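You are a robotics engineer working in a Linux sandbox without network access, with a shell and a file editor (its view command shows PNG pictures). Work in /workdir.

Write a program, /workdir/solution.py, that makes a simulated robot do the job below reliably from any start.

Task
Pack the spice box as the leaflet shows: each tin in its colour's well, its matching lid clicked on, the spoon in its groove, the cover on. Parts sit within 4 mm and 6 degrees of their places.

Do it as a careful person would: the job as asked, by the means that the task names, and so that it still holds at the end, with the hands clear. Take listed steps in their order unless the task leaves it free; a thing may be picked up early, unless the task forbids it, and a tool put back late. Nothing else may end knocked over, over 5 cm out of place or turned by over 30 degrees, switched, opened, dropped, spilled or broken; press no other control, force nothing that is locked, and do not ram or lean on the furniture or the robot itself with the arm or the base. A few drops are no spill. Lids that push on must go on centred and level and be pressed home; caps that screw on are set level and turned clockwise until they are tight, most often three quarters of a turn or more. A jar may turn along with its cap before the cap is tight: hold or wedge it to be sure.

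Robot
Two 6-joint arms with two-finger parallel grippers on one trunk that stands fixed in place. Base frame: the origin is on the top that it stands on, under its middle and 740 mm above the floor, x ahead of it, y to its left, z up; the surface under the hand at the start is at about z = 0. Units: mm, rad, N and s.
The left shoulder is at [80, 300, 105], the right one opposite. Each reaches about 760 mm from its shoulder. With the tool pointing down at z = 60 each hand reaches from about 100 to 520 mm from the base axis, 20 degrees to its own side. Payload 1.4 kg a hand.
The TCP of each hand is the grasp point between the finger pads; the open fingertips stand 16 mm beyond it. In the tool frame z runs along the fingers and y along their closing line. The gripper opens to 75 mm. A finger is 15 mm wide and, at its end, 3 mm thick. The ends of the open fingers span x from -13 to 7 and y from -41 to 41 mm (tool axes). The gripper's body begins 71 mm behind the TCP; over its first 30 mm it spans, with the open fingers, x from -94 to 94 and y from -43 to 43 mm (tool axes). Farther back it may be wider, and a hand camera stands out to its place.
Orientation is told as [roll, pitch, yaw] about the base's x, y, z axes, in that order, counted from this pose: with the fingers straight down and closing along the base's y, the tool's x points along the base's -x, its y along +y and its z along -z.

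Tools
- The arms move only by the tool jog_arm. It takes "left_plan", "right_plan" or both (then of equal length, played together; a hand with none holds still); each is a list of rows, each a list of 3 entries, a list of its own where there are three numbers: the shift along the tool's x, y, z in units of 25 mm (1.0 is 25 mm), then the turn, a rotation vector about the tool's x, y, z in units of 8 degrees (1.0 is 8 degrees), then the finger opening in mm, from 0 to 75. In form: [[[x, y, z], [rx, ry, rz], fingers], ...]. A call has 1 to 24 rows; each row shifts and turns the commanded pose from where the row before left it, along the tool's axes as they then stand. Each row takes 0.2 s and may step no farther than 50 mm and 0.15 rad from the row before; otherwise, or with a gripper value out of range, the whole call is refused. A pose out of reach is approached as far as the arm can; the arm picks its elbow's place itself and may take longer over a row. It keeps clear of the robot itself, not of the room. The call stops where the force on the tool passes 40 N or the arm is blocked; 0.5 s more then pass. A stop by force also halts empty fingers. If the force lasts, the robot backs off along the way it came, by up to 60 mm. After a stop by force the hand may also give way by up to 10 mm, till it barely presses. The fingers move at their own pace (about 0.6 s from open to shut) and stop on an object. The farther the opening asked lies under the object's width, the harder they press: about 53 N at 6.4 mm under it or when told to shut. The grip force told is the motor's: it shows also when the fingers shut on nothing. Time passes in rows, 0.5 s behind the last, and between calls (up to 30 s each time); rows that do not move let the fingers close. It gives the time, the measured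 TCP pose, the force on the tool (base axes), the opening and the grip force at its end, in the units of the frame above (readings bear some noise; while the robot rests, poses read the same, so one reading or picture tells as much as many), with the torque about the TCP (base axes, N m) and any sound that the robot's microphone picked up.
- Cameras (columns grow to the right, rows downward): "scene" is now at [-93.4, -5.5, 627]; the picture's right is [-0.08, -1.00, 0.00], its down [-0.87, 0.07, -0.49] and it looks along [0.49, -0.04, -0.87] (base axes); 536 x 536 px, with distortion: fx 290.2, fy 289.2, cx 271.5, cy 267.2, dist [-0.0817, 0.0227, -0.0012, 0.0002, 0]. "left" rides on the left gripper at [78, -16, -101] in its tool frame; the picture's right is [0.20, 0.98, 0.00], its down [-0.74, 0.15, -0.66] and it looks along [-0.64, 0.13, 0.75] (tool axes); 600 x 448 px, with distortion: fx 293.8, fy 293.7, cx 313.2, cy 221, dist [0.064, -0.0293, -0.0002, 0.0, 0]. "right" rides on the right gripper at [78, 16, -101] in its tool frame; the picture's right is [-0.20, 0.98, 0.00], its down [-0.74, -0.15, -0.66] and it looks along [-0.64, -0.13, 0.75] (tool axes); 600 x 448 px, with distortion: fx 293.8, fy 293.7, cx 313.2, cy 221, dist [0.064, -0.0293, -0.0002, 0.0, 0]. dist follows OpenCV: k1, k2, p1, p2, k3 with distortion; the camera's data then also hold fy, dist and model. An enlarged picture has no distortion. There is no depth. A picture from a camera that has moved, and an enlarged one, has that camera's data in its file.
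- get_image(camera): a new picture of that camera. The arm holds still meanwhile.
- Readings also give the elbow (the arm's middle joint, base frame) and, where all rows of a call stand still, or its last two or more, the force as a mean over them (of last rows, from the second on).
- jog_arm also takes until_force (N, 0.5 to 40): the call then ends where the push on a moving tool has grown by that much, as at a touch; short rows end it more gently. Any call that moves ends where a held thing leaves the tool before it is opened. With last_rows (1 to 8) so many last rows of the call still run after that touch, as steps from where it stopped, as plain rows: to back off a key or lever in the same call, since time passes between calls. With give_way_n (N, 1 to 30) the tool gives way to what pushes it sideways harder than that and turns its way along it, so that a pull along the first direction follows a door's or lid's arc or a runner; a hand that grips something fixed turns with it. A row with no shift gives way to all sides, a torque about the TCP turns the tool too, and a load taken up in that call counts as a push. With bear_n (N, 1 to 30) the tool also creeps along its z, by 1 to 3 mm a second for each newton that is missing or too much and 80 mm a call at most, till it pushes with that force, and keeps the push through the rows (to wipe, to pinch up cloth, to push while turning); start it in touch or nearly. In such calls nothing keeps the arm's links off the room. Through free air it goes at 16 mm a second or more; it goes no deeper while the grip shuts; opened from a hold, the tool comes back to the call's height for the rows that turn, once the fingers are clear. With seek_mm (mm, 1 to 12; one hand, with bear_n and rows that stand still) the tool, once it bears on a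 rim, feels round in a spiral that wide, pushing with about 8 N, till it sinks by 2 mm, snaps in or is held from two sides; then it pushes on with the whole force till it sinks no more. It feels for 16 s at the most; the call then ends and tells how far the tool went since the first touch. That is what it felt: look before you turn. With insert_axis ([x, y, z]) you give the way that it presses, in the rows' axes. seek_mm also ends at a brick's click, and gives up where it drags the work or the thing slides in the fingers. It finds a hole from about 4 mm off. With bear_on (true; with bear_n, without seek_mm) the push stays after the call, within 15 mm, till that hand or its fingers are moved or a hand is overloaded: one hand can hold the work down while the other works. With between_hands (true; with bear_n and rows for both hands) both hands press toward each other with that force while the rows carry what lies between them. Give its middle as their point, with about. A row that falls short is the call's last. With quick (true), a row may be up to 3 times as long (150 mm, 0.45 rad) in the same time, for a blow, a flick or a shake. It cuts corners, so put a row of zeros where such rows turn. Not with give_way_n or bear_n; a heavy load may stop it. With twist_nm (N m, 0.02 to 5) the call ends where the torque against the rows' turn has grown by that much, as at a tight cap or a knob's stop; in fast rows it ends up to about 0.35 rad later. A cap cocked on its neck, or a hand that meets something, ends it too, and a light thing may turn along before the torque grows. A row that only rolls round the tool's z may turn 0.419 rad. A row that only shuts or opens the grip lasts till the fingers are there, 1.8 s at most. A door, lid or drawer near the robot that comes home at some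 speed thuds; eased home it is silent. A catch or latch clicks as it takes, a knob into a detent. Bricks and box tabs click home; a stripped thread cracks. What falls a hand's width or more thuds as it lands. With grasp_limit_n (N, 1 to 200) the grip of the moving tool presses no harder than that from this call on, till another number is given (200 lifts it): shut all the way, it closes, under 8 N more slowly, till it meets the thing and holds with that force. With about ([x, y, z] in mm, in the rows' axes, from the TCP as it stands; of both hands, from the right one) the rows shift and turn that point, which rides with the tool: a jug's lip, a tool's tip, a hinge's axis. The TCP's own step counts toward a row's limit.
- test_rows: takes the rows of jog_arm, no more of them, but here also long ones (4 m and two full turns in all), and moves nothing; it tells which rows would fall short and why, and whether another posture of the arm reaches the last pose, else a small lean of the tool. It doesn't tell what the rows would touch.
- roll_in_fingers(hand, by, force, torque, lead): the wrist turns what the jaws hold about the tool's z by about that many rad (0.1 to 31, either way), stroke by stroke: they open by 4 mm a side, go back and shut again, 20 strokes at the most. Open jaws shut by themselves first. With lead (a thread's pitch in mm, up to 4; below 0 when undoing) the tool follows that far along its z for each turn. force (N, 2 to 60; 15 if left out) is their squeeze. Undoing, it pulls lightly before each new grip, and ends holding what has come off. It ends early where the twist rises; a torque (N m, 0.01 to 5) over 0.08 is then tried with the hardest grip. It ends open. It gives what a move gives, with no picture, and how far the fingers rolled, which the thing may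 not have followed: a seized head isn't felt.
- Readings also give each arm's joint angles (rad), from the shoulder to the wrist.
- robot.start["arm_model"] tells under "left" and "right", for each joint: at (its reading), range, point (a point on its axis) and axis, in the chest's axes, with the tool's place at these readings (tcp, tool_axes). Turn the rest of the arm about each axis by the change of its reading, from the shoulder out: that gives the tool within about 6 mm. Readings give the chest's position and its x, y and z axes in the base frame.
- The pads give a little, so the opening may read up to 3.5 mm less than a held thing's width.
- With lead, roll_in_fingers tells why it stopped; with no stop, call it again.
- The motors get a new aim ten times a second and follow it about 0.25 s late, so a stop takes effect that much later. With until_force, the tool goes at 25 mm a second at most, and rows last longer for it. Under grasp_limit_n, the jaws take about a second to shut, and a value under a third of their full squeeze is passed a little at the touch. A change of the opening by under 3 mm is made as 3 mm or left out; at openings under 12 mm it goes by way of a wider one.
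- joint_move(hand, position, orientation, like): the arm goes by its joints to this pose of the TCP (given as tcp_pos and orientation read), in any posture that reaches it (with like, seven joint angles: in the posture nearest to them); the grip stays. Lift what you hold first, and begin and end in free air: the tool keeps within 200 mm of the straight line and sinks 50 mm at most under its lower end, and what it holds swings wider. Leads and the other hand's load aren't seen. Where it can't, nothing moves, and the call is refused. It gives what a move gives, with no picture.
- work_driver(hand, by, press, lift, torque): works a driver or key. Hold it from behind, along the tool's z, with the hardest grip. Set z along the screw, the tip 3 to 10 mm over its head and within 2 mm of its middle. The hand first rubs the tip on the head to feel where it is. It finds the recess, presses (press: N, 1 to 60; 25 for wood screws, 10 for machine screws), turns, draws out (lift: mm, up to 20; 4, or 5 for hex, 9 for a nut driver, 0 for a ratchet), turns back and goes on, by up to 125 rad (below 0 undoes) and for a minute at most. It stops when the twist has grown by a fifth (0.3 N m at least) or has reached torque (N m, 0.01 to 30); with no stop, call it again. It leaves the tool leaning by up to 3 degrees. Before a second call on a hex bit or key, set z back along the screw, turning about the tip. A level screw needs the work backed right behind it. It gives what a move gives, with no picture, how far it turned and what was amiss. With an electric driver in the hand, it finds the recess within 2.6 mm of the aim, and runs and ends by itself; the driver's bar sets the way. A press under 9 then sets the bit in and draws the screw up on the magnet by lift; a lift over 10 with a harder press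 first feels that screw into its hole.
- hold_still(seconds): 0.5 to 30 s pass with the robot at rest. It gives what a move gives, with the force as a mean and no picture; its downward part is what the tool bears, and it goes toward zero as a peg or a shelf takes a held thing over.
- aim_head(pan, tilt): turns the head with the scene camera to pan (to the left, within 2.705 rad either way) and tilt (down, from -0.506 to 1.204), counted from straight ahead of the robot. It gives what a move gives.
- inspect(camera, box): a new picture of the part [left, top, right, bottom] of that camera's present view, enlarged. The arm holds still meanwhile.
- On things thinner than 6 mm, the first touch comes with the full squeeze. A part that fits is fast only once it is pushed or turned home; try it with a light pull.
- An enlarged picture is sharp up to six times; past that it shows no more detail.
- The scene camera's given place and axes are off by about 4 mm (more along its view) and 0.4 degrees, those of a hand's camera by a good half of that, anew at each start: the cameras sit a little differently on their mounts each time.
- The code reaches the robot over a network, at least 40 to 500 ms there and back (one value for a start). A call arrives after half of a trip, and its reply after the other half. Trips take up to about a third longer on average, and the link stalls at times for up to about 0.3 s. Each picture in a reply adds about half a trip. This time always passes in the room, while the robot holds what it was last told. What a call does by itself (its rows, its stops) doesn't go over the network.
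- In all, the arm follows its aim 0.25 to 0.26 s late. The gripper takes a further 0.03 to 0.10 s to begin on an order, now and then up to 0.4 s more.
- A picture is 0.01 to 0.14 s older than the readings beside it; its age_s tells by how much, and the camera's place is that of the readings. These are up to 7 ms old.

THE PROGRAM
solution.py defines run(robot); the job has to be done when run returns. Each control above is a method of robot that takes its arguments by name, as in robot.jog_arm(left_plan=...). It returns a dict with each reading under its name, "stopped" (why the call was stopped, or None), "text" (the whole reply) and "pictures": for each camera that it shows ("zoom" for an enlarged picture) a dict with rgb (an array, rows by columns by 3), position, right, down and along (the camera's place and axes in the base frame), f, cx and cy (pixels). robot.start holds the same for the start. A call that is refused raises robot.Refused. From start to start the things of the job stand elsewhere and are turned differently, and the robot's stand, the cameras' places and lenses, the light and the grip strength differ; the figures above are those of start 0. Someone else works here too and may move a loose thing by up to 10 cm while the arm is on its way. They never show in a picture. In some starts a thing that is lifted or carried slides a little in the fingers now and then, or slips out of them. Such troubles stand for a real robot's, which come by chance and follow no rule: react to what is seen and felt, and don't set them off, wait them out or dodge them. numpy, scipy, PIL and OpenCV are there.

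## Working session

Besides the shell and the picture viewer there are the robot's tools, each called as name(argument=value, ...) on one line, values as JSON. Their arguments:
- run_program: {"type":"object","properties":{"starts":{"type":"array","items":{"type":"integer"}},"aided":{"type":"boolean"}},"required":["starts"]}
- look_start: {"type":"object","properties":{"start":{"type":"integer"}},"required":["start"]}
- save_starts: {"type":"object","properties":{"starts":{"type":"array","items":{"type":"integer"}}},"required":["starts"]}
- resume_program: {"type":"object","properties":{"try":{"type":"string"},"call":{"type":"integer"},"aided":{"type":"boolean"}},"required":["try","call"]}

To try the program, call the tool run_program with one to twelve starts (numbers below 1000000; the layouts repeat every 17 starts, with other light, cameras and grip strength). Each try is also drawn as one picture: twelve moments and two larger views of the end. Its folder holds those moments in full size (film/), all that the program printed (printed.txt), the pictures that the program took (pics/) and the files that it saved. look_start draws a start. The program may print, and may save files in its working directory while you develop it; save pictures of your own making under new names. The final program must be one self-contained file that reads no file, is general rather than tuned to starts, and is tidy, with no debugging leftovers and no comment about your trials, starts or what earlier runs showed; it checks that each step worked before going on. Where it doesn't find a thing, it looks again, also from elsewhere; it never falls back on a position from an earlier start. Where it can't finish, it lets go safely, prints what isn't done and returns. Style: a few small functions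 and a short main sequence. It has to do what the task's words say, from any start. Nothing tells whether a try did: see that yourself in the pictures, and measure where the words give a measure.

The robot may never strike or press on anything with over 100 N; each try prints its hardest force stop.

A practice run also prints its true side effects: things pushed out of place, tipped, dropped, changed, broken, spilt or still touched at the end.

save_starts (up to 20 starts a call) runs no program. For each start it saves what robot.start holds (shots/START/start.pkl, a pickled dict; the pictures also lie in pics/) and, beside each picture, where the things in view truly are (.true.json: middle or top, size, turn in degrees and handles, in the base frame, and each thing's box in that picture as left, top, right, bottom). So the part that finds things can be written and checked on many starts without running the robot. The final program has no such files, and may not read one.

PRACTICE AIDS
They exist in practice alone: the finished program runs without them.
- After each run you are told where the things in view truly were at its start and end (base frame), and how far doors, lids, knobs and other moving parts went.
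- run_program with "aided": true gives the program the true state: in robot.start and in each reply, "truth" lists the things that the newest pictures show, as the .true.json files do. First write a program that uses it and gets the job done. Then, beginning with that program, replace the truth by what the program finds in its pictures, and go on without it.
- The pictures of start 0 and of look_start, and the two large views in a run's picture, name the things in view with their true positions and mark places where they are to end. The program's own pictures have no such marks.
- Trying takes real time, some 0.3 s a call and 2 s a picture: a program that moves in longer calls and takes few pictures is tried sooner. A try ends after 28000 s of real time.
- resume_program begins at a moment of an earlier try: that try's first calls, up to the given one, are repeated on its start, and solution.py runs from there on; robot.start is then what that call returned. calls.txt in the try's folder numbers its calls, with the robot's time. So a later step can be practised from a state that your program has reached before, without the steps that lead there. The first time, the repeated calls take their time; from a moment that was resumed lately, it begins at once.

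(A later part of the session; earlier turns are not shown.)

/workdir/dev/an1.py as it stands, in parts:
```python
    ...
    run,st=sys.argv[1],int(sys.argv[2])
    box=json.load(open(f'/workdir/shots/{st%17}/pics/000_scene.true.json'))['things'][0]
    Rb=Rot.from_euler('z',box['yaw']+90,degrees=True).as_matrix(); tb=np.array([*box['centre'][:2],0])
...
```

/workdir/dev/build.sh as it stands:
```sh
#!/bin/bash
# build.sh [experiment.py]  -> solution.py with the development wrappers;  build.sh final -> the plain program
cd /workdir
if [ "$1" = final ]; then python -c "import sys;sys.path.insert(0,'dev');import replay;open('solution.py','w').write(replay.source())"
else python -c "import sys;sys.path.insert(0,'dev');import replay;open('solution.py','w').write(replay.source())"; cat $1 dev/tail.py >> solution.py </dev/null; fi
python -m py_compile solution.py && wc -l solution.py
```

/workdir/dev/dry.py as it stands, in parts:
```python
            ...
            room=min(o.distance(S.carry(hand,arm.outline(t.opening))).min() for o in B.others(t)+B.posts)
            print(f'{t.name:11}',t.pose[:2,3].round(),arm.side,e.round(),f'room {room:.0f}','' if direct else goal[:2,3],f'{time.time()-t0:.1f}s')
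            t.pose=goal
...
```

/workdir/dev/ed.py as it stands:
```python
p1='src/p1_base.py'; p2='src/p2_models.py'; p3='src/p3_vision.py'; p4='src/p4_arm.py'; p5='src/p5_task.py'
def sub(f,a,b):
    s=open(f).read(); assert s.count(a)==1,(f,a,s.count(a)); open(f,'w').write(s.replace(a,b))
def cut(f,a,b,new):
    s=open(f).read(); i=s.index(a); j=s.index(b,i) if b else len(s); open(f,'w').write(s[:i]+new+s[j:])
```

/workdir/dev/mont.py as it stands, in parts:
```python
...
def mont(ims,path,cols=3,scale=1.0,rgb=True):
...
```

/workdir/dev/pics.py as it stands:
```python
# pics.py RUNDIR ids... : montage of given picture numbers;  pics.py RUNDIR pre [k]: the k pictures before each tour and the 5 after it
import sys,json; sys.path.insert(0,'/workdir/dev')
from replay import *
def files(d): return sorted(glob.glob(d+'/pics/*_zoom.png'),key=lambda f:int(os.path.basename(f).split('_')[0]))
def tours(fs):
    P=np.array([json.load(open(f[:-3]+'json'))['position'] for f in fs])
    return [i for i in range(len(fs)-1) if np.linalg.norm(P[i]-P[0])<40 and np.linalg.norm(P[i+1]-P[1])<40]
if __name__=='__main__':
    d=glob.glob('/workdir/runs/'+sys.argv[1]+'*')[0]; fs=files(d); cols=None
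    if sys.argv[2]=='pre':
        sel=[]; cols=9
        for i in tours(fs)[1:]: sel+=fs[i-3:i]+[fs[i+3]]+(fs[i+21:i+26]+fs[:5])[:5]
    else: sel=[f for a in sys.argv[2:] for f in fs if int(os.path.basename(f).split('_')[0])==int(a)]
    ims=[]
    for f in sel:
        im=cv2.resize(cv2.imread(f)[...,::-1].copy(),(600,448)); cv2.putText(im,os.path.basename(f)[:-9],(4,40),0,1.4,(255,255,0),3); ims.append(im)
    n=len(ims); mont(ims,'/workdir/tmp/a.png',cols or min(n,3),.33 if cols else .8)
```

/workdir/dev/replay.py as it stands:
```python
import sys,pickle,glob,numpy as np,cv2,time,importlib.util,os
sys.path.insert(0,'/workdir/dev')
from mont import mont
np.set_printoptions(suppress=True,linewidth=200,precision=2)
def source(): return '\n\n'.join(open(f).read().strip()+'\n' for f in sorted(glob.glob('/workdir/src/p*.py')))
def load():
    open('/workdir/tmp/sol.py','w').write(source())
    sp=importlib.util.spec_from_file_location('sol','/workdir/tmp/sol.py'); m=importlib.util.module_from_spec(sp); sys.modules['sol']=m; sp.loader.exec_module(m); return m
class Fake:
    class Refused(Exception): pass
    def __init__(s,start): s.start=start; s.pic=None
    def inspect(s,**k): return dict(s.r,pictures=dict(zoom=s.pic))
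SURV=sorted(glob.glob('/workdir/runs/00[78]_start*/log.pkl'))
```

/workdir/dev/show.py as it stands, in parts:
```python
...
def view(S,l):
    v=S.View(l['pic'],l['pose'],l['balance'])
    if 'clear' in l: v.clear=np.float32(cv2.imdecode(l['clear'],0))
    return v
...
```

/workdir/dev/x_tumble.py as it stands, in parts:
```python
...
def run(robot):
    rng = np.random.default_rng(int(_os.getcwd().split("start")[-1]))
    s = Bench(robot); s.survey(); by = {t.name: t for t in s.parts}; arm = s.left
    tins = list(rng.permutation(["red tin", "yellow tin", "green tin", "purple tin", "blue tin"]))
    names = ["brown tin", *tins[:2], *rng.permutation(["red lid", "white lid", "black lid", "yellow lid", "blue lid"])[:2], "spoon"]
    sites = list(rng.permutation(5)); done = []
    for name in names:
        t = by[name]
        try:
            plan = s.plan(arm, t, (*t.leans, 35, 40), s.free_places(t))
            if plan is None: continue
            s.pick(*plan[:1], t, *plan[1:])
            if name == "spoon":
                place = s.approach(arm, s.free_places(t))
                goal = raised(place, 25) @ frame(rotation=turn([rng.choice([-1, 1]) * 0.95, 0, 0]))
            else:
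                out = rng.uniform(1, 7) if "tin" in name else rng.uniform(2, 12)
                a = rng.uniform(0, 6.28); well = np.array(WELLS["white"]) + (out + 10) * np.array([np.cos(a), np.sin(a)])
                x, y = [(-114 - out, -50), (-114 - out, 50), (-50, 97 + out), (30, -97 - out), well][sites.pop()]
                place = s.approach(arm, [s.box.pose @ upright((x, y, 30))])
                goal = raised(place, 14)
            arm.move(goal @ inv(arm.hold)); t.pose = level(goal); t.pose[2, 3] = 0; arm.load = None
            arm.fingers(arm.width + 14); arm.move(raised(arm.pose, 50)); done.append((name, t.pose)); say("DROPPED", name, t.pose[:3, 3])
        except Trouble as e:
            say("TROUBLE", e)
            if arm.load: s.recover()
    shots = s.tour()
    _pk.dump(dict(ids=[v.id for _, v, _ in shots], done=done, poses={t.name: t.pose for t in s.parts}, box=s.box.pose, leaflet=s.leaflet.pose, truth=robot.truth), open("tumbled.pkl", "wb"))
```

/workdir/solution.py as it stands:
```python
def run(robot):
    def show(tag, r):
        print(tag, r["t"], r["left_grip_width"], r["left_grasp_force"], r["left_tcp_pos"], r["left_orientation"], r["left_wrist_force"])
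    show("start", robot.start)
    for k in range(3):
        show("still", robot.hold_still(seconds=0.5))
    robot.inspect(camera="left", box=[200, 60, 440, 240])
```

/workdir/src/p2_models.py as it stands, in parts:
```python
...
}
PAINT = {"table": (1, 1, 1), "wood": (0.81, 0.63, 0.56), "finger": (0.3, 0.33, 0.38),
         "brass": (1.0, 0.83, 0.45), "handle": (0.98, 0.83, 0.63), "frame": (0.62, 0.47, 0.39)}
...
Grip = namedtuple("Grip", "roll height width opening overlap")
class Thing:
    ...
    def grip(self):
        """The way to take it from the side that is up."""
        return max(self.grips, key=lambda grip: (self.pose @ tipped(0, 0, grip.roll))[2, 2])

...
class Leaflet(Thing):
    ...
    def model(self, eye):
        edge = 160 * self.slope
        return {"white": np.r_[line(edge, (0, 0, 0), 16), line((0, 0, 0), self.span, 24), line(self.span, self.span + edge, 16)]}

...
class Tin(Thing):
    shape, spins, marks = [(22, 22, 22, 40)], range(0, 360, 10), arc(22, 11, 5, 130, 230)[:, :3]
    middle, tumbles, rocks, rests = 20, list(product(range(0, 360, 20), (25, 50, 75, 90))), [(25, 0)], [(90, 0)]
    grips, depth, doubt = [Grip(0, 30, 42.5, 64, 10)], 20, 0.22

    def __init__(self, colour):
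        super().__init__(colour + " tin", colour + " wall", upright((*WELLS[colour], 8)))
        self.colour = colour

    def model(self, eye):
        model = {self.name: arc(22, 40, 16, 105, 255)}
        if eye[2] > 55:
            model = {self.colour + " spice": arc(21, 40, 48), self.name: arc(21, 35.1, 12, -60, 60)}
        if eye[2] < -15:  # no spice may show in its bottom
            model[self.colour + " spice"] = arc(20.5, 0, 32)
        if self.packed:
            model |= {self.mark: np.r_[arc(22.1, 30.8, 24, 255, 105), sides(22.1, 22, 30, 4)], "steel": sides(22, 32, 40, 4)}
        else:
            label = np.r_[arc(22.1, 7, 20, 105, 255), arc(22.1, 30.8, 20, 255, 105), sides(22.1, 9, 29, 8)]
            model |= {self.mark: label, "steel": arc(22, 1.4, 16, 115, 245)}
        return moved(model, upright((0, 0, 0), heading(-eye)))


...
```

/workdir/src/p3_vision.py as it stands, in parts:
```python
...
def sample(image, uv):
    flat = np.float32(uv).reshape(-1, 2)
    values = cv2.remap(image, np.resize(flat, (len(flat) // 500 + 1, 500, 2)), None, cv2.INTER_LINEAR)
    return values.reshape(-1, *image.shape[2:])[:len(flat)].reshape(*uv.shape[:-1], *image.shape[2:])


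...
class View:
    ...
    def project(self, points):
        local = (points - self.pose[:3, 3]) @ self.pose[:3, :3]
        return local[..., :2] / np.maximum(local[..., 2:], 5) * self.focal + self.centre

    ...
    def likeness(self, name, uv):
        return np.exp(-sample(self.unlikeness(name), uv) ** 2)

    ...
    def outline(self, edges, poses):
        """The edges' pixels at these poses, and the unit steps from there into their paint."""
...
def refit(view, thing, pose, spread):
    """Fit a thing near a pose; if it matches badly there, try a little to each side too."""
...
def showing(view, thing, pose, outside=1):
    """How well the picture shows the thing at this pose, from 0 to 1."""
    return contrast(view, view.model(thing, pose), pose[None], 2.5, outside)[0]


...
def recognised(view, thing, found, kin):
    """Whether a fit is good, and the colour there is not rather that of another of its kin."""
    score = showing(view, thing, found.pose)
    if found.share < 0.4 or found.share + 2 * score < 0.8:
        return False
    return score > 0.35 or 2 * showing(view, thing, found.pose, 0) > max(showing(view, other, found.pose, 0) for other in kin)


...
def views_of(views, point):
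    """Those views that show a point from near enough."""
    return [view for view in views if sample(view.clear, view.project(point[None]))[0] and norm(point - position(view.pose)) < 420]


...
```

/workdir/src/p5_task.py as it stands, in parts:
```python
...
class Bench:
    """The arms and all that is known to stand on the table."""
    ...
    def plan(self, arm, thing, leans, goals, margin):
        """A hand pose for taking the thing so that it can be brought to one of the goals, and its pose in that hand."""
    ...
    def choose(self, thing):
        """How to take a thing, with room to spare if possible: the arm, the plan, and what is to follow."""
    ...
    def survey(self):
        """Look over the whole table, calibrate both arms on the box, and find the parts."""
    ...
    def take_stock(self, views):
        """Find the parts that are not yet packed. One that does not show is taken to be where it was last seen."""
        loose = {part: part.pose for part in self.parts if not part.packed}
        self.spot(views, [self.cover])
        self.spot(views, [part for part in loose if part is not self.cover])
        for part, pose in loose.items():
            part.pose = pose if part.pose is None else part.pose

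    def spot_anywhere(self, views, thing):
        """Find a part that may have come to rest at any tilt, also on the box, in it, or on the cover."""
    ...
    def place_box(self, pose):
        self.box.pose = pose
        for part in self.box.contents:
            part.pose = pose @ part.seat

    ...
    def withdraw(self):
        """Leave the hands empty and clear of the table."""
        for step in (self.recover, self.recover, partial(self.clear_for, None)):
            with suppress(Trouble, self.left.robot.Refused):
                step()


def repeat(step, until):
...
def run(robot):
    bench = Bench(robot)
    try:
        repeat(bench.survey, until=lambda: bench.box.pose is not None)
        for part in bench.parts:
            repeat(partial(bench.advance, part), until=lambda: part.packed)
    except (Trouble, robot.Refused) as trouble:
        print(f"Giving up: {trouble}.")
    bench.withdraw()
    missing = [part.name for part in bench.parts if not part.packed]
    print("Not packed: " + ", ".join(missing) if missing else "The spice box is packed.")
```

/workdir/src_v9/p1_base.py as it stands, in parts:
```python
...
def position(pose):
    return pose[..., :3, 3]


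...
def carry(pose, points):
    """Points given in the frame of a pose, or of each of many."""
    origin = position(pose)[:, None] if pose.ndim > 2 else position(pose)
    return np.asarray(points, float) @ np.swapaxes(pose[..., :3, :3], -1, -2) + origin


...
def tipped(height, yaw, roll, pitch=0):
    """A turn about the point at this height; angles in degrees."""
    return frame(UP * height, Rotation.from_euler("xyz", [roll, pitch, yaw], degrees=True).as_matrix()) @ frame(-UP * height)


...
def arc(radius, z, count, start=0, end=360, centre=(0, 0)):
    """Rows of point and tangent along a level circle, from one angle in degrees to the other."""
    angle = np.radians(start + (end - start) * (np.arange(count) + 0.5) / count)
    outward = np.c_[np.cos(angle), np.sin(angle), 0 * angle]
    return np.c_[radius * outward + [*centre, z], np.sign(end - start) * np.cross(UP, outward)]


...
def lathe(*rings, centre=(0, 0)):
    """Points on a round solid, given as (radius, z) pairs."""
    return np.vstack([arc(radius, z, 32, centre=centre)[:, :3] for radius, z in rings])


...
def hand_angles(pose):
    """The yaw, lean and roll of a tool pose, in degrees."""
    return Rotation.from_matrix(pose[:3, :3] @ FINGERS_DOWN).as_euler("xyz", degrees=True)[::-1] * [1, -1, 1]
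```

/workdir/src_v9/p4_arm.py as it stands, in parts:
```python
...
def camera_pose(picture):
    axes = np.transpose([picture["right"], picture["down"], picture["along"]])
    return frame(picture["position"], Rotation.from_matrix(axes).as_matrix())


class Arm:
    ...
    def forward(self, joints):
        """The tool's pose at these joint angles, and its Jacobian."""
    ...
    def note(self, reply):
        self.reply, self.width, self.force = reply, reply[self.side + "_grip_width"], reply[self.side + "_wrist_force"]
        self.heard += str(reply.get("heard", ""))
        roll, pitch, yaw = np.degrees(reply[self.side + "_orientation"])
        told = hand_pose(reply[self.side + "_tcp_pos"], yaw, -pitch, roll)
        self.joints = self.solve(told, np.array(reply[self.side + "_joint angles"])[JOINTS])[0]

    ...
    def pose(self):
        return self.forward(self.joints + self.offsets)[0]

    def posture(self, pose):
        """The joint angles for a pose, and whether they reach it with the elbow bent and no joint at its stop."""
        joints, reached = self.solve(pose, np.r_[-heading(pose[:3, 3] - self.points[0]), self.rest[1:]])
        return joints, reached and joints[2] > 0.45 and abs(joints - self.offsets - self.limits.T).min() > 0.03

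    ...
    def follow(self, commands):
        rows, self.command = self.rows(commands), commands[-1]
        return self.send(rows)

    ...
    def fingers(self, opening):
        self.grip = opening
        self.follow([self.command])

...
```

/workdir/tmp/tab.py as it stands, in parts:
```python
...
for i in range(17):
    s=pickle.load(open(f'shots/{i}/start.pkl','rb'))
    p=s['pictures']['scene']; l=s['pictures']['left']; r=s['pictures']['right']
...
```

resume_program(try="034_start159", call=641)

```text
start 159: the program ran to its end; ended at 702 s after 4 calls; force stops 0; side effects: none; picture: runs/036_start159/film.png
truly, at the start (base frame, mm): spice box middle [395.0, 111.0, 14.0], turned -85.0 degrees; yellow turmeric tin middle [357.0, 273.0, 20.0], turned -86.0 degrees; black pepper tin middle [353.0, -399.0, 20.0], turned -98.0 degrees; red chilli tin middle [424.0, 395.0, 20.0], turned -91.0 degrees; green fennel tin middle [232.0, 286.0, 20.0], turned -75.0 degrees; white salt tin middle [424.0, -398.0, 20.0], turned -88.0 degrees; brown cumin tin middle [353.0, 392.0, 20.0], turned -97.0 degrees; orange sambar tin middle [187.0, -347.0, 20.0], turned -124.0 degrees; purple mustard tin middle [444.0, 320.0, 20.0], turned -83.0 degrees; blue dal tin middle [273.0, 363.0, 20.0], turned -60.0 degrees; spice spoon middle [559.0, 171.0, 10.0], turned -85.0 degrees; spice box cover middle [390.0, -232.0, 40.0], turned -86.0 degrees; yellow tin lid middle [183.0, 191.0, 12.0], turned 12.0 degrees; black tin lid middle [437.0, -65.0, 12.0], turned 5.0 degrees; red tin lid middle [515.0, 281.0, 12.0], turned -3.0 degrees; green tin lid middle [105.0, -62.0, 12.0], turned -14.0 degrees
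truly, at the end (base frame, mm): spice box middle [395.0, 111.0, 14.0], turned -85.0 degrees; yellow turmeric tin middle [466.0, 178.0, 28.0], turned -125.0 degrees; black pepper tin middle [472.0, 118.0, 28.0], turned -6.0 degrees; red chilli tin middle [477.0, 59.0, 28.0], turned -130.0 degrees; white salt tin middle [413.0, 113.0, 28.0], turned 22.0 degrees; brown cumin tin middle [418.0, 53.0, 28.0], turned -139.0 degrees; orange sambar tin middle [347.0, 168.0, 28.0], turned 45.0 degrees; purple mustard tin middle [352.0, 107.0, 28.0], turned -122.0 degrees; blue dal tin middle [358.0, 49.0, 28.0], turned -107.0 degrees; spice spoon middle [304.0, 103.0, 30.0], turned -85.0 degrees; spice box cover middle [390.0, -232.0, 40.0], turned -86.0 degrees; black tin lid middle [472.0, 118.0, 53.0], turned 23.0 degrees; red tin lid middle [477.0, 59.0, 53.0], turned -30.0 degrees; white tin lid middle [413.0, 113.0, 53.0], turned -43.0 degrees; brown tin lid middle [418.0, 53.0, 53.0], turned 100.0 degrees; orange tin lid middle [347.0, 168.0, 53.0], turned 15.0 degrees
start 698.8 14.8 0.0 [300.3, 109.4, 44.4] [-0.056, -0.623, -1.441] [-0.1, -0.2, 0.4]
still 699.9 17.8 0.0 [299.6, 109.6, 44.2] [-0.059, -0.622, -1.438] [0.1, 0.7, -0.2]
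still 700.9 17.8 0.0 [299.6, 109.6, 44.2] [-0.059, -0.622, -1.438] [0.2, 0.9, 0.0]
still 702.0 17.8 0.0 [299.6, 109.6, 44.2] [-0.059, -0.622, -1.438] [-0.1, 0.6, -0.4]
```

```bash
cd /workdir && cp tmp/final_v9.py solution.py && cat > tmp/pre.py <<'E'
import sys; sys.path.insert(0,'/workdir/dev')
from pics import *
for d in sorted(glob.glob('/workdir/runs/03[34]*')):
    fs=files(d); C=[l.split() for l in open(d+'/calls.txt')]; I=[k for k,c in enumerate(C) if c[-1]=='inspect']
    for i in tours(fs)[1:4]:
        a,b=I[i-2],I[i]
        print(d[-3:],os.path.basename(fs[i-1])[:3],' '.join(f"{C[k][-1][0]}{float(C[k][1])-float(C[k-1][1]):.1f}" for k in range(a,b+1)))
E
python tmp/pre.py
```

```text
147 719 i0.5 j1.7 j1.4 i0.4 t1.0 j2.1 j1.1 j1.4 j1.4 j2.9 i0.5
152 068 i0.1 j1.6 j1.0 i0.2 t0.4 j0.9 j0.8 j1.0 j1.2 j3.8 i0.2
152 545 i0.2 j0.9 i0.1 j1.6 j1.3 j0.8 j1.1 j1.0 j4.2 i0.1
152 758 i0.1 j1.2 j1.0 i0.1 t0.5 j5.7 j1.6 j0.8 j1.1 j1.0 j2.4 i0.1
156 100 i0.1 j1.6 j0.9 i0.1 t0.5 j0.9 j1.0 j0.8 j1.0 j3.8 j3.8 i0.1
156 578 i0.1 j1.6 j1.0 i0.0 t0.3 j1.5 j0.8 j1.0 j1.0 j3.2 i0.1
156 640 i0.1 j1.6 j1.0 i0.1 t0.4 j0.7 j0.8 j1.0 j1.0 j3.8 i0.1
157 266 i0.4 j2.5 j1.3 i0.4 t0.8 j2.8 j1.1 j1.3 j1.4 j4.1 i0.4
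157 834 i0.5 j2.1 j1.2 i0.5 t0.8 j2.4 j0.8 j1.3 j2.5 j1.2 j4.1 i0.4
158 356 i0.4 j2.0 j1.3 i0.4 t0.7 j1.7 j1.1 j1.3 j1.2 j3.7 i0.3
158 419 i0.3 j2.1 j1.2 i0.4 t0.6 j2.2 j1.1 j1.2 j1.3 j3.7 i0.4
159 702 i0.0 j1.0 i0.1 j0.9 j1.0 j1.2 j1.0 j3.3 i0.0
160 558 i0.0 j1.7 j1.0 i0.1 t0.3 j3.4 j0.8 j1.0 j1.0 j2.3 i0.1
160 608 i0.1 j2.7 i0.1 j19.0 j1.1 j1.2 j3.8 i0.2
160 662 i0.1 i0.3 j1.1 j1.1 j5.4 j1.0 i0.1
161 150 i0.2 j1.8 j1.2 i0.3 t0.5 j2.7 j1.0 j1.1 j1.2 j3.0 i0.3
161 346 i0.3 j1.9 j1.1 i0.3 t0.6 j1.9 j0.9 j1.2 j1.4 j4.3 i0.3
161 484 i0.3 j1.8 j1.2 i0.2 t0.6 j1.5 j1.0 j1.2 j1.4 j3.6 i0.3
```

```bash
cd /workdir && cat > dev/offline.py <<'E'
# offline.py: rebuild a Bench and the tours' views from the pictures of a plain run
import sys,json; sys.path.insert(0,'/workdir/dev')
from pics import *
def picture(f):
    p=json.load(open(f[:-3]+'json')); p['rgb']=cv2.imread(f)[...,::-1].copy(); return p
class Run:
    def __init__(s,S,run):
        s.S=S; s.d=glob.glob('/workdir/runs/'+run+'*')[0]; s.fs=files(s.d); s.tours=tours(s.fs)
        s.start=pickle.load(open('/workdir/shots/'+s.d.split('start')[-1]+'/start.pkl','rb')); s.B=B=S.Bench(s)
        B.clear_for=lambda a:None; B.tour=lambda: s.tour(0); B.survey()
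    def inspect(s,**k): return dict(pictures=dict(zoom=s.pic))
    def test_rows(s,**k): return dict(text='')
    def look(s,arm,i,width=75):
        s.pic=picture(s.fs[i]); arm.width=width
        told=s.S.camera_pose(s.pic)@np.linalg.inv(arm.told_mount); arm.joints=arm.posture(told)[0]
        return arm.look()
    def index(s,n): return [int(os.path.basename(f).split('_')[0]) for f in s.fs].index(n)
    def tour(s,k):
        arms=[s.B.left]*10+[s.B.right]*11
        return [(a,s.look(a,s.tours[k]+j),a.joints) for j,a in enumerate(arms)]
    def pack_until(s,name):
        B=s.B; B.box.contents=[]
        for t in B.parts:
            if t.name==name: B.place_box(B.box.pose); return t
            t.packed=True; B.box.contents.append(t)
def draw(S,v,rgb,thing,pose,col=(0,255,0)):
    for p,e in v.model(thing,pose).items():
        for u in v.outline(e,pose)[0]: cv2.circle(rgb,tuple(np.clip(u,-999,999).round().astype(int)),1,col,-1)
    return rgb
E
cat > tmp/t160.py <<'E'
import sys; sys.path.insert(0,'/workdir/dev')
from offline import *
S=load(); R=Run(S,'034_start160'); B=R.B; t=R.pack_until('purple tin'); t.last=np.array([366,110,90.])
fa=S.find_all
def find_all(*a):
    r=fa(*a)
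    for o in sorted(r,key=lambda o:-o.score)[:5]: print('    ',f'{o.score:.2f}',S.carry(o.pose,S.UP*20),o.pose[:3,2])
    print(); return r
S.find_all=find_all
for k in (1,):
    views=[v for _,v,_ in R.tour(k)]; t0=time.time(); B.take_stock(views); B.spot_anywhere(views,t)
    print(k,S.carry(t.pose,S.UP*20),t.pose[:3,2],time.time()-t0)
    t0=time.time()
    try: arm,plan,seq=B.choose(t); print(arm.side,S.hand_angles(plan[0]),seq.__name__,time.time()-t0)
    except S.Trouble as e: print(e,time.time()-t0)
E
python tmp/t160.py
```

```text
     0.11 [356.75  97.34  37.  ] [-0.04  0.03  1.  ]
     0.10 [357.17  96.22  33.99] [-0.01 -0.    1.  ]
     0.09 [356.99  97.57  36.01] [0.01 0.04 1.  ]
     0.09 [357.05  97.8   36.71] [-0.    0.02  1.  ]
     0.09 [357.41  96.65  33.61] [-0.01 -0.01  1.  ]

     0.14 [353.03 159.94  41.99] [ 0.95  0.06 -0.32]
     0.13 [  31.91 -309.97   32.17] [ 0.96 -0.13  0.24]
     0.12 [350.5  160.19  43.01] [-0.85 -0.09  0.52]
     0.12 [351.22 160.97  39.6 ] [ 1.    0.05 -0.03]
     0.09 [382.85  62.1   22.88] [ 0.63 -0.31  0.72]

1 [353.03 159.94  41.99] [ 0.95  0.06 -0.32] 17.2349636554718
the purple tin is out of both hands' reach 1.551928997039795
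```

```bash
cd /workdir && python - <<'E'
import sys; sys.path.insert(0,'dev')
from ed import *
sub(p2,'''    middle, tumbles, rocks, rests = 20, list(product(range(0, 360, 20), (25, 50, 75, 90))), [(25, 0)], [(90, 0)]
    grips, depth, doubt = [Grip(0, 30, 42.5, 64, 10)], 20, 0.22
''','''    middle, tumbles = 20, [*product(range(0, 360, 20), (25, 50, 75, 90, 115, 135, 155)), (0, 180)]
    rocks, rests = [(25, 0)], [(90, 0), (110, 0)]
    grips, depth, doubt = [Grip(roll, 30, 42.5, 64, 10) for roll in (0, 180)], 20, 0.22
''')
sub(p2,'''        """The way to take it from the side that is up."""
        return max(self.grips, key=lambda grip: (self.pose @ tipped(0, 0, grip.roll))[2, 2])''','''        """The way to take it from the side that is up; in doubt, from its top."""
        return max(self.grips, key=lambda grip: (self.pose @ tipped(0, 0, grip.roll))[2, 2] - abs(grip.roll) / 500)''')
sub(p4,'''        self.grip = opening
        self.follow([self.command])''','''        """Open or shut, and wait long enough for a gripper that starts late."""
        self.grip = opening
        self.follow([self.command] * 4)''')
E
cat > tmp/t160.py <<'E'
import sys; sys.path.insert(0,'/workdir/dev')
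from offline import *
S=load(); R=Run(S,'034_start160'); B=R.B; t=R.pack_until('purple tin'); t.last=np.array([366,110,90.])
print(B.box.pose[:3,3])
fa=S.find_all
def find_all(*a):
    r=fa(*a)
    for o in sorted(r,key=lambda o:-o.score)[:5]: print('    ',f'{o.score:.2f}',S.carry(o.pose,S.UP*20),o.pose[:3,2])
    print(); return r
S.find_all=find_all
for k in (1,3):
    t.guesses=[]
    views=[v for _,v,_ in R.tour(k)]; t0=time.time(); B.take_stock(views); B.spot_anywhere(views,t); P=t.pose
    print(k,S.carry(t.pose,S.UP*20),t.pose[:3,2],time.time()-t0)
    t0=time.time()
    try: arm,plan,seq=B.choose(t); print(arm.side,S.hand_angles(plan[0]),seq.__name__,time.time()-t0)
    except S.Trouble as e: print(e,time.time()-t0)
ims=[]
for j,v in enumerate(views):
    if v in S.views_of(views,S.carry(P,S.UP*20)):
        rgb=picture(R.fs[R.tours[k]+j])['rgb']; c=v.project(S.carry(P,S.UP*20)); crop=cv2.resize(cv2.getRectSubPix(rgb,(130,130),tuple(c)),None,fx=3,fy=3,interpolation=cv2.INTER_CUBIC)
        for p,e in v.model(t,P).items():
            for u in v.outline(e,P)[0]: cv2.circle(crop,tuple(((u-c+65)*3).round().astype(int)),2,(0,255,0) if 'wall' in p else (255,0,0),-1)
        cv2.putText(crop,f'{j} {S.showing(v,t,P):.2f}',(4,24),0,.8,(255,255,0),2); ims.append(crop)
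mont(ims,'/workdir/tmp/a.png',4,.9)
E
python tmp/t160.py
```

```text
[398.18 102.39  -0.02]
     0.11 [356.75  97.34  37.  ] [-0.04  0.03  1.  ]
     0.10 [357.17  96.22  33.99] [-0.01 -0.    1.  ]
     0.09 [356.99  97.57  36.01] [0.01 0.04 1.  ]
     0.09 [357.05  97.8   36.71] [-0.    0.02  1.  ]
     0.09 [357.41  96.65  33.61] [-0.01 -0.01  1.  ]

     0.17 [351.17 160.94  40.49] [ 0.8   0.15 -0.59]
     0.17 [353.35 160.64  41.21] [ 0.85  0.11 -0.51]
     0.13 [  31.91 -309.97   32.17] [ 0.96 -0.13  0.24]
     0.12 [ 441.5  -479.58   14.3 ] [-0.29  0.79 -0.55]
     0.09 [510.23 106.31  45.17] [-0.95 -0.07 -0.29]

1 [351.17 160.94  40.49] [ 0.8   0.15 -0.59] 16.51258683204651
left [12.39 14.12 -1.87] set_down 8.93530011177063
     0.10 [358.53  98.    34.87] [0.02 0.   1.  ]
     0.10 [358.4   98.14  35.94] [-0.02 -0.05  1.  ]
     0.10 [358.4   98.28  34.62] [ 0.03 -0.    1.  ]
     0.09 [358.54  98.25  34.6 ] [0.02 0.02 1.  ]
     0.09 [357.51  96.92  34.78] [-0.01  0.01  1.  ]

     0.17 [352.85 160.4   41.33] [ 0.85  0.11 -0.52]
     0.17 [352.79 160.63  40.91] [ 0.84  0.11 -0.54]
     0.12 [  20.33 -339.71   14.92] [ 0.96 -0.12  0.27]
     0.11 [351.05 159.95  43.01] [-0.91 -0.03  0.41]
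     0.11 [350.57 161.14  42.41] [-0.83 -0.14  0.54]

3 [352.85 160.4   41.33] [ 0.85  0.11 -0.52] 15.839174032211304
left [10.54 18.74 -3.27] set_down 7.661648750305176
```

View /workdir/tmp/a.png

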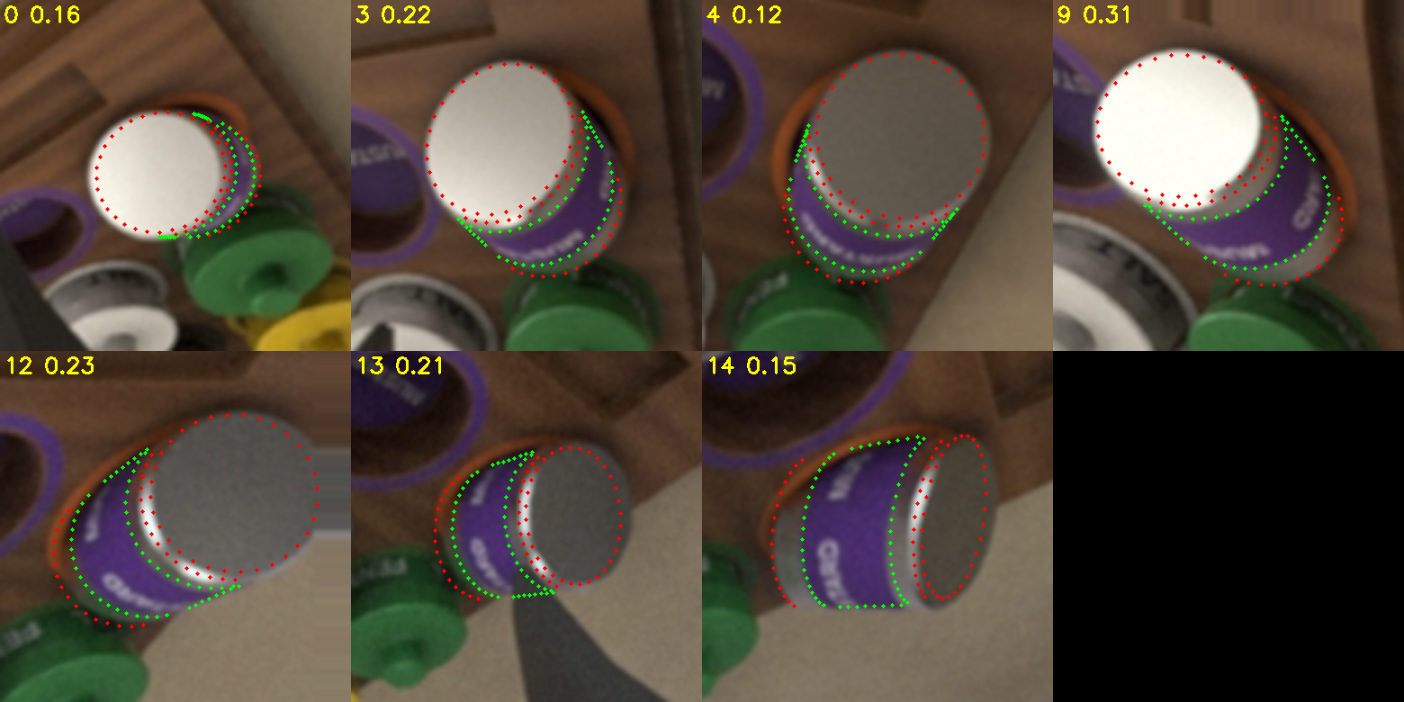

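```bash
cd /workdir && cat > tmp/mkstate.py <<'E'
import sys; sys.path.insert(0,'/workdir/dev')
from offline import *
S=load(); R=Run(S,sys.argv[1]); B=R.B
pickle.dump(dict(start=R.start,arms=[(a.offsets,a.mount,a.balance) for a in B.arms],box=B.box.pose,leaflet=B.leaflet.pose,table=B.table,parts=[t.pose for t in B.parts],until=sys.argv[2]),open('/workdir/tmp/state.pkl','wb'))
E
python tmp/mkstate.py 034_start160 'purple tin'
cat > dev/x_resume.py <<'E'


# experiment: go on from a resumed moment, with the state rebuilt by tmp/mkstate.py
def run(robot):
    import pickle
    D = pickle.load(open("/workdir/tmp/state.pkl", "rb")); now = robot.hold_still(seconds=0.5); robot.start = D["start"]
    s = Bench(robot)
    for arm, (arm.offsets, arm.mount, arm.balance) in zip(s.arms, D["arms"]):
        arm.note(now); arm.adrift, arm.command = True, arm.forward(arm.joints)[0]
    s.box.pose, s.leaflet.pose, s.table = D["box"], D["leaflet"], D["table"]
    for t, p in zip(s.parts, D["parts"]): t.pose = p
    for t in s.parts:
        if t.name == D["until"]: break
        t.packed = True; s.box.contents.append(t)
    s.place_box(s.box.pose); t.pose = None; t.last = position(s.box.pose @ t.seat) + UP * 80
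    try:
        for part in s.parts:
            if not part.packed: repeat(partial(s.advance, part), until=lambda: part.packed)
    except Trouble as e: print("Giving up", e)
    s.withdraw(); print([t.name for t in s.parts if not t.packed])
E
dev/build.sh dev/x_resume.py; grep " 575.5 " runs/034_start160/calls.txt
```

```text
1435 solution.py
523 575.5 s inspect
```

resume_program(try="034_start160", call=523)

```text
start 160: the program ran to its end; ended at 1473 s after 494 calls; force stops 0; side effects: none; picture: runs/037_start160/film.png
truly, at the start (base frame, mm): spice box middle [408.0, 111.0, 14.0], turned -88.0 degrees; yellow turmeric tin middle [358.0, 273.0, 20.0], turned -104.0 degrees; black pepper tin middle [373.0, -383.0, 20.0], turned -93.0 degrees; red chilli tin middle [437.0, 396.0, 20.0], turned -74.0 degrees; green fennel tin middle [266.0, 284.0, 20.0], turned -107.0 degrees; white salt tin middle [442.0, -388.0, 20.0], turned -112.0 degrees; brown cumin tin middle [359.0, 367.0, 20.0], turned -74.0 degrees; orange sambar tin middle [225.0, -288.0, 20.0], turned -54.0 degrees; purple mustard tin middle [442.0, 271.0, 20.0], turned -90.0 degrees; blue dal tin middle [155.0, 284.0, 20.0], turned -54.0 degrees; spice box cover middle [404.0, -230.0, 40.0], turned -92.0 degrees; yellow tin lid middle [221.0, 187.0, 12.0], turned 32.0 degrees; black tin lid middle [478.0, -65.0, 12.0], turned 30.0 degrees; red tin lid middle [511.0, 264.0, 12.0], turned 4.0 degrees; green tin lid middle [142.0, -127.0, 12.0], turned 34.0 degrees; white tin lid middle [514.0, 374.0, 12.0], turned -13.0 degrees
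truly, at the end (base frame, mm): spice box middle [408.0, 111.0, 14.0], turned -88.0 degrees; yellow turmeric tin middle [483.0, 175.0, 28.0], turned -154.0 degrees; black pepper tin middle [484.0, 114.0, 28.0], turned -11.0 degrees; red chilli tin middle [487.0, 54.0, 28.0], turned -113.0 degrees; white salt tin middle [424.0, 112.0, 28.0], turned -16.0 degrees; brown cumin tin middle [428.0, 52.0, 28.0], turned -122.0 degrees; orange sambar tin middle [225.0, -288.0, 20.0], turned -54.0 degrees; purple mustard tin middle [359.0, 169.0, 41.0], turned 131.0 degrees; blue dal tin middle [368.0, 49.0, 28.0], turned 161.0 degrees; spice spoon middle [604.0, 174.0, 10.0], turned -74.0 degrees; spice box cover middle [404.0, -230.0, 40.0], turned -92.0 degrees; yellow tin lid middle [483.0, 175.0, 53.0], turned 40.0 degrees; black tin lid middle [484.0, 114.0, 53.0], turned 42.0 degrees; red tin lid middle [487.0, 54.0, 53.0], turned -14.0 degrees; white tin lid middle [424.0, 112.0, 53.0], turned -60.0 degrees; brown tin lid middle [428.0, 52.0, 53.0], turned 89.0 degrees
Setback: the purple tin is not where it was.
Setback: the purple tin is not where it was.
Setback: the purple tin is not where it was.
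Setback: the purple tin is not where it was.
Setback: the purple tin is out of both hands' reach.
Setback: the purple tin is not where it was.
Setback: the purple tin is out of both hands' reach.
Setback: the purple tin is not where it was.
Setback: the purple tin is out of both hands' reach.
Setback: the purple tin is not where it was.
Giving up ten attempts were not enough
['purple tin', 'orange tin', 'blue lid', 'purple lid', 'orange lid', 'spoon', 'cover']
```

```bash
cd /workdir && grep -E "anywhere|pick|look_at|TROUBLE" runs/037_start160/out.txt | grep -v test_rows | cut -c1-170; ids=$(grep "fit look_at" runs/037_start160/out.txt | grep -o " v[0-9]*" | tr -d ' v' | head -6); python dev/show.py 037_ $ids
```

```text
 640.4 #48    anywhere purple tin mid [353.5 160.9  40.8] axis [ 0.8  0.1 -0.5] tilt 122 views 0-20
 665.0 #50   pick left purple tin [339.  158.5  54.9] yaw 5 lean 18 roll 4
 667.9 #52       fit look_at purple tin v21 0.88/105 sc0.00 d [-0.3 -2.   4. ] [ 6.9  3.6 -1. ] at [336.4 156.5  55.4]
 667.9 #53 TROUBLE the purple tin is not where it was
 733.0 #98    anywhere purple tin mid [357.6  97.1  35.7] axis [-0.  0.  1.] tilt 1 views 23-43
 751.5 #100   pick left purple tin [355.3  94.6  57.9] yaw 50 lean 20 roll -1
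 755.7 #102       fit look_at purple tin v44 0.42/56 sc0.03 d [-1.8  3.7 11.1] [-1.2  2.5 -0.1] at [356.  100.8  26.8]
 755.7 #103 TROUBLE the purple tin is not where it was
 823.4 #149    anywhere purple tin mid [351.  160.4  42.6] axis [-0.8 -0.1  0.5] tilt 58 views 46-66
 842.1 #151   pick left purple tin [331.7 157.4  54.7] yaw 15 lean 58 roll -5
 845.5 #153       fit look_at purple tin v67 0.64/85 sc0.06 d [ 5.5 -2.   1.7] [ 3.3  3.5 -0.7] at [373.4 161.   33.7]
 845.5 #154 TROUBLE the purple tin is not where it was
 911.5 #199    anywhere purple tin mid [352.7 160.5  40.7] axis [ 0.8  0.1 -0.5] tilt 121 views 69-89
 936.6 #201   pick left purple tin [338.  158.6  54.7] yaw 7 lean 19 roll 0
 939.5 #203       fit look_at purple tin v90 0.82/99 sc0.00 d [ 1.1 -2.6  3.7] [ 7.7  4.  -0.7] at [336.9 155.8  54.9]
 939.5 #204 TROUBLE the purple tin is not where it was
1003.7 #249    anywhere purple tin mid [358.3 162.2  32. ] axis [ 0.4  0.9 -0.3] tilt 109 views 92-112
1003.7 #249 TROUBLE the purple tin is out of both hands' reach
1091.0 #295    anywhere purple tin mid [357.8  97.3  35.8] axis [-0.  0.  1.] tilt 2 views 113-133
1109.1 #297   pick left purple tin [355.5  95.7  58.1] yaw 48 lean 19 roll -2
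1113.0 #299       fit look_at purple tin v134 0.42/56 sc0.15 d [0.1 5.  2.5] [-1.3  0.4  0.1] at [358.  101.6  18.3]
1113.0 #300 TROUBLE the purple tin is not where it was
1181.1 #346    anywhere purple tin mid [504.8 125.5  28.2] axis [-0.8 -0.5  0.2] tilt 79 views 136-156
1181.1 #346 TROUBLE the purple tin is out of both hands' reach
1268.2 #392    anywhere purple tin mid [355.3  44.6  41.2] axis [-0.  0.  1.] tilt 1 views 157-177
1286.3 #394   pick left purple tin [352.6  47.   63.4] yaw -36 lean 21 roll -1
1289.5 #396       fit look_at purple tin v178 0.73/96 sc-0.05 d [  0.5  -5.7 -12. ] [ 1.2  1.2 -3.1] at [355.8  38.5   9.2]
1289.5 #397 TROUBLE the purple tin is not where it was
1352.7 #442    anywhere purple tin mid [386.3  64.2  21.2] axis [ 0.6 -0.3  0.8] tilt 40 views 180-200
1352.7 #442 TROUBLE the purple tin is out of both hands' reach
1442.8 #488    anywhere purple tin mid [508.2 102.6  51. ] axis [-0.9  0.  -0.4] tilt 116 views 201-221
1465.9 #490   pick left purple tin [518.3 102.8  59.3] yaw -5 lean 14 roll -10
1469.3 #492       fit look_at purple tin v222 0.34/30 sc-0.01 d [-1.4 10.4 10.3] [-2.6 -6.1  2.1] at [524.9 112.2  70. ]
1469.3 #493 TROUBLE the purple tin is not where it was
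```

View /workdir/tmp/a.png

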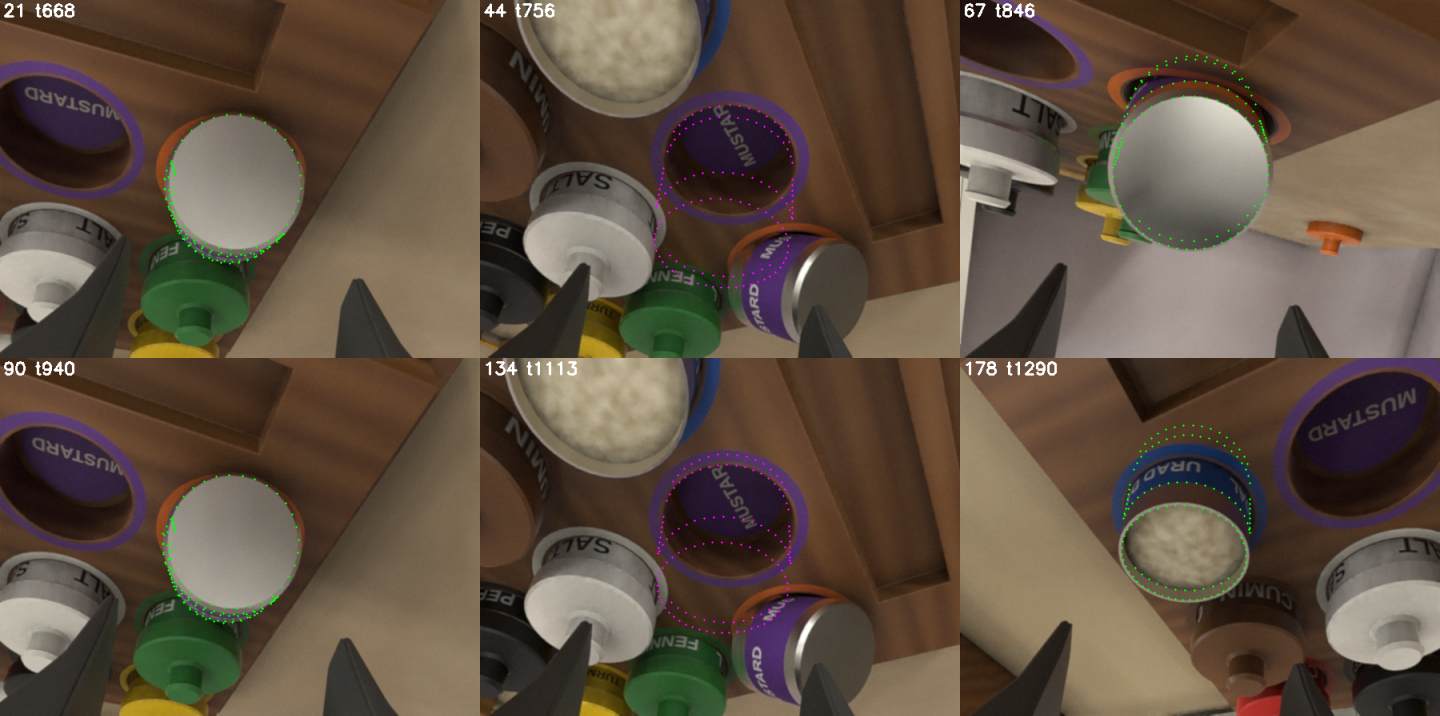

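```bash
cd /workdir && python - <<'E'
import sys; sys.path.insert(0,'dev')
from ed import *
sub(p2,'''        if eye[2] < -15:  # no spice may show in its bottom
            model[self.colour + " spice"] = arc(20.5, 0, 32)
''','''        if eye[2] < -15:
            model["bottom"] = arc(20.5, 0, 32, 360, 0)
''')
sub(p2,'''"finger": (0.3, 0.33, 0.38),''','''"finger": (0.3, 0.33, 0.38), "bottom": (1.1, 1.2, 1.4),''')
E
cat > tmp/t37.py <<'E'
import sys; sys.path.insert(0,'/workdir/dev')
from show import *
S,L=views('037_'); kin=[S.Tin(c) for c in S.SETS]; t=kin[7]
P=L[21]['fits'][0]['pose']
for i in (0,3,4,9,12,13,14,21,90,44,67,134):
    v=view(S,L[i]); F=S.refit(v,t,P,(5,5,4,5,5,5))
    uv=v.project(S.carry(F.pose,S.lathe((18,0))))
    print(i,S.carry(np.linalg.inv(F.pose),v.pose[:3,3]).round(),f'{F.share:.2f} sc {S.showing(v,t,F.pose):.2f}',np.array([S.showing(v,o,F.pose,0) for o in kin]),S.recognised(v,t,F,kin),np.median(S.sample(v.colour,uv),0),v.likeness('bottom',uv).mean().round(2))
E
python tmp/t37.py
```

```text
0 [  82.   44. -288.] 0.88 sc 0.31 [0.22 0.21 0.21 0.21 0.26 0.21 0.24 0.37 0.22] True [1.36 1.52 1.86] 0.54
3 [  91.   97. -177.] 0.85 sc 0.35 [0.25 0.24 0.24 0.26 0.26 0.24 0.28 0.43 0.25] True [1.34 1.46 1.77] 0.66
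4 [ -25.  103. -190.] 0.82 sc 0.29 [0.3  0.29 0.3  0.31 0.37 0.29 0.3  0.38 0.3 ] True [0.7  0.71 0.8 ] 0.8
9 [ 178.  108. -206.] 0.81 sc 0.23 [0.02 0.01 0.01 0.04 0.01 0.   0.07 0.3  0.02] True [1.83 2.13 2.63] 0.0
12 [-141.   98. -221.] 0.90 sc 0.40 [0.34 0.32 0.33 0.35 0.36 0.32 0.35 0.48 0.34] True [0.67 0.7  0.8 ] 0.91
13 [-151.  108. -190.] 0.85 sc 0.27 [0.23 0.21 0.22 0.23 0.31 0.21 0.25 0.38 0.23] True [0.61 0.63 0.71] 0.58
14 [-210.  132. -112.] 0.91 sc 0.19 [0.14 0.13 0.14 0.14 0.14 0.13 0.18 0.28 0.14] True [0.7  0.69 0.71] 0.38
21 [   0.   36. -149.] 0.86 sc 0.28 [0.28 0.28 0.29 0.35 0.31 0.34 0.28 0.28 0.28] True [1.38 1.51 1.82] 0.78
90 [  -0.   38. -150.] 0.89 sc 0.29 [0.29 0.29 0.31 0.36 0.32 0.36 0.29 0.29 0.3 ] True [1.39 1.53 1.84] 0.8
44 [-127.   87. -121.] 0.89 sc 0.20 [0.19 0.18 0.19 0.19 0.18 0.18 0.2  0.25 0.21] True [0.69 0.7  0.75] 0.52
67 [ -30.  -43. -123.] 0.81 sc 0.24 [0.34 0.31 0.33 0.42 0.28 0.27 0.28 0.32 0.38] True [1.07 1.18 1.42] 0.74
134 [-119.   85. -124.] 0.92 sc 0.23 [0.21 0.2  0.21 0.21 0.2  0.2  0.22 0.28 0.23] True [0.67 0.68 0.73] 0.57
```

```bash
cd /workdir && cat > tmp/treg.py <<'E'
import sys; sys.path.insert(0,'/workdir/dev')
from offline import *
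S=load(); fa=S.find_all; got=[]
def find_all(*a):
    r=fa(*a); got.append(r); return r
S.find_all=find_all
CASES={'034_start160':[(1,'purple tin')],'034_start157':[(1,'brown tin')],'034_start158':[(2,'green tin')],'034_start161':[(1,'yellow tin'),(2,'brown tin')],'034_start156':[(1,'black tin'),(2,'purple tin')],'033_start152':[(1,'red tin'),(2,'blue tin')]}
def report(tag,B,views,t):
    got.clear(); t.guesses=[]; old=t.pose; B.spot_anywhere(views,t)
    best=lambda fs: max([o.score for o in fs],default=0)
    print(tag,f'{t.name:11}',S.carry(t.pose,S.UP*20).round(),f'tilt {np.degrees(np.arccos(t.pose[2,2])):4.0f}  up {best(got[0]):.2f} tumbled {best([o for o in got[1] if o.pose[2,2]>-.2]):.2f} flipped {best([o for o in got[1] if o.pose[2,2]<=-.2]):.2f}',flush=True); t.pose=old
for run in sys.argv[1:]:
    R=Run(S,run); B=R.B; by={t.name:t for t in B.parts}; views=[v for _,v,_ in R.tour(0)]
    for c in ('white','blue','black'): report(run[-3:]+' plain',B,views,by[c+' tin'])
    for k,name in CASES[run]:
        t=R.pack_until(name); views=[v for _,v,_ in R.tour(k)]; B.take_stock(views); report(run[-3:]+' real ',B,views,t)
E
nproc; (python tmp/treg.py 034_start160 034_start157 034_start158 > tmp/r1.txt 2>&1 &  python tmp/treg.py 034_start161 034_start156 033_start152 > tmp/r2.txt 2>&1; wait); cat tmp/r1.txt tmp/r2.txt
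```

```text
2
Still running in the background as job /tmp/bash_jobs.1000/b484e4b003ad (pid 4040).
```

```bash
cd /workdir && cat tmp/r1.txt tmp/r2.txt
```

```text
160 plain white tin   [ 423. -391.   15.] tilt    2  up 0.20 tumbled 0.20 flipped 0.16
160 plain blue tin    [148. 285.  21.] tilt  174  up 0.25 tumbled 0.13 flipped 0.25
160 plain black tin   [ 354. -380.   16.] tilt    2  up 0.24 tumbled 0.23 flipped 0.09
160 real  purple tin  [351. 161.  41.] tilt  135  up 0.26 tumbled 0.13 flipped 0.26
157 plain white tin   [ 448. -384.   16.] tilt    2  up 0.27 tumbled 0.21 flipped 0.25
157 plain blue tin    [251. 358.  22.] tilt    1  up 0.27 tumbled 0.27 flipped 0.27
157 plain black tin   [ 370. -387.   17.] tilt    2  up 0.32 tumbled 0.32 flipped 0.09
157 real  brown tin   [141. 509.  16.] tilt   95  up 0.24 tumbled 0.24 flipped 0.20
158 plain white tin   [ 436. -396.   14.] tilt    2  up 0.24 tumbled 0.24 flipped 0.13
158 plain blue tin    [197. 349.  20.] tilt    0  up 0.23 tumbled 0.22 flipped 0.19
158 plain black tin   [ 338. -377.   20.] tilt    1  up 0.23 tumbled 0.23 flipped 0.13
158 real  green tin   [297. 176.  43.] tilt    8  up 0.41 tumbled 0.41 flipped 0.06
161 plain white tin   [ 405. -402.   24.] tilt    1  up 0.25 tumbled 0.21 flipped 0.25
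161 plain blue tin    [243. 358.  19.] tilt    1  up 0.24 tumbled 0.06 flipped 0.24
161 plain black tin   [ 335. -398.   12.] tilt    4  up 0.31 tumbled 0.31 flipped 0.12
161 real  yellow tin  [455. 165.  40.] tilt  140  up 0.26 tumbled 0.17 flipped 0.26
161 real  brown tin   [339. 370.  14.] tilt    2  up 0.43 tumbled 0.29 flipped 0.13
156 plain white tin   [ 398. -382.   21.] tilt    0  up 0.30 tumbled 0.18 flipped 0.30
156 plain blue tin    [229. 383.  19.] tilt    3  up 0.28 tumbled 0.27 flipped 0.28
156 plain black tin   [ 335. -384.   14.] tilt    1  up 0.34 tumbled 0.33 flipped 0.07
156 real  black tin   [ 352. -390.   14.] tilt    1  up 0.38 tumbled 0.37 flipped 0.09
156 real  purple tin  [428. 293.  11.] tilt    5  up 0.54 tumbled 0.54 flipped 0.11
152 plain white tin   [ 415. -409.   14.] tilt    2  up 0.27 tumbled 0.12 flipped 0.25
152 plain blue tin    [282. 374.  25.] tilt    8  up 0.24 tumbled 0.24 flipped 0.16
152 plain black tin   [ 337. -411.   11.] tilt    1  up 0.29 tumbled 0.29 flipped 0.15
152 real  red tin     [448. 336.  14.] tilt    5  up 0.54 tumbled 0.54 flipped 0.13
152 real  blue tin    [293. 367.  23.] tilt    6  up 0.30 tumbled 0.30 flipped 0.30
```

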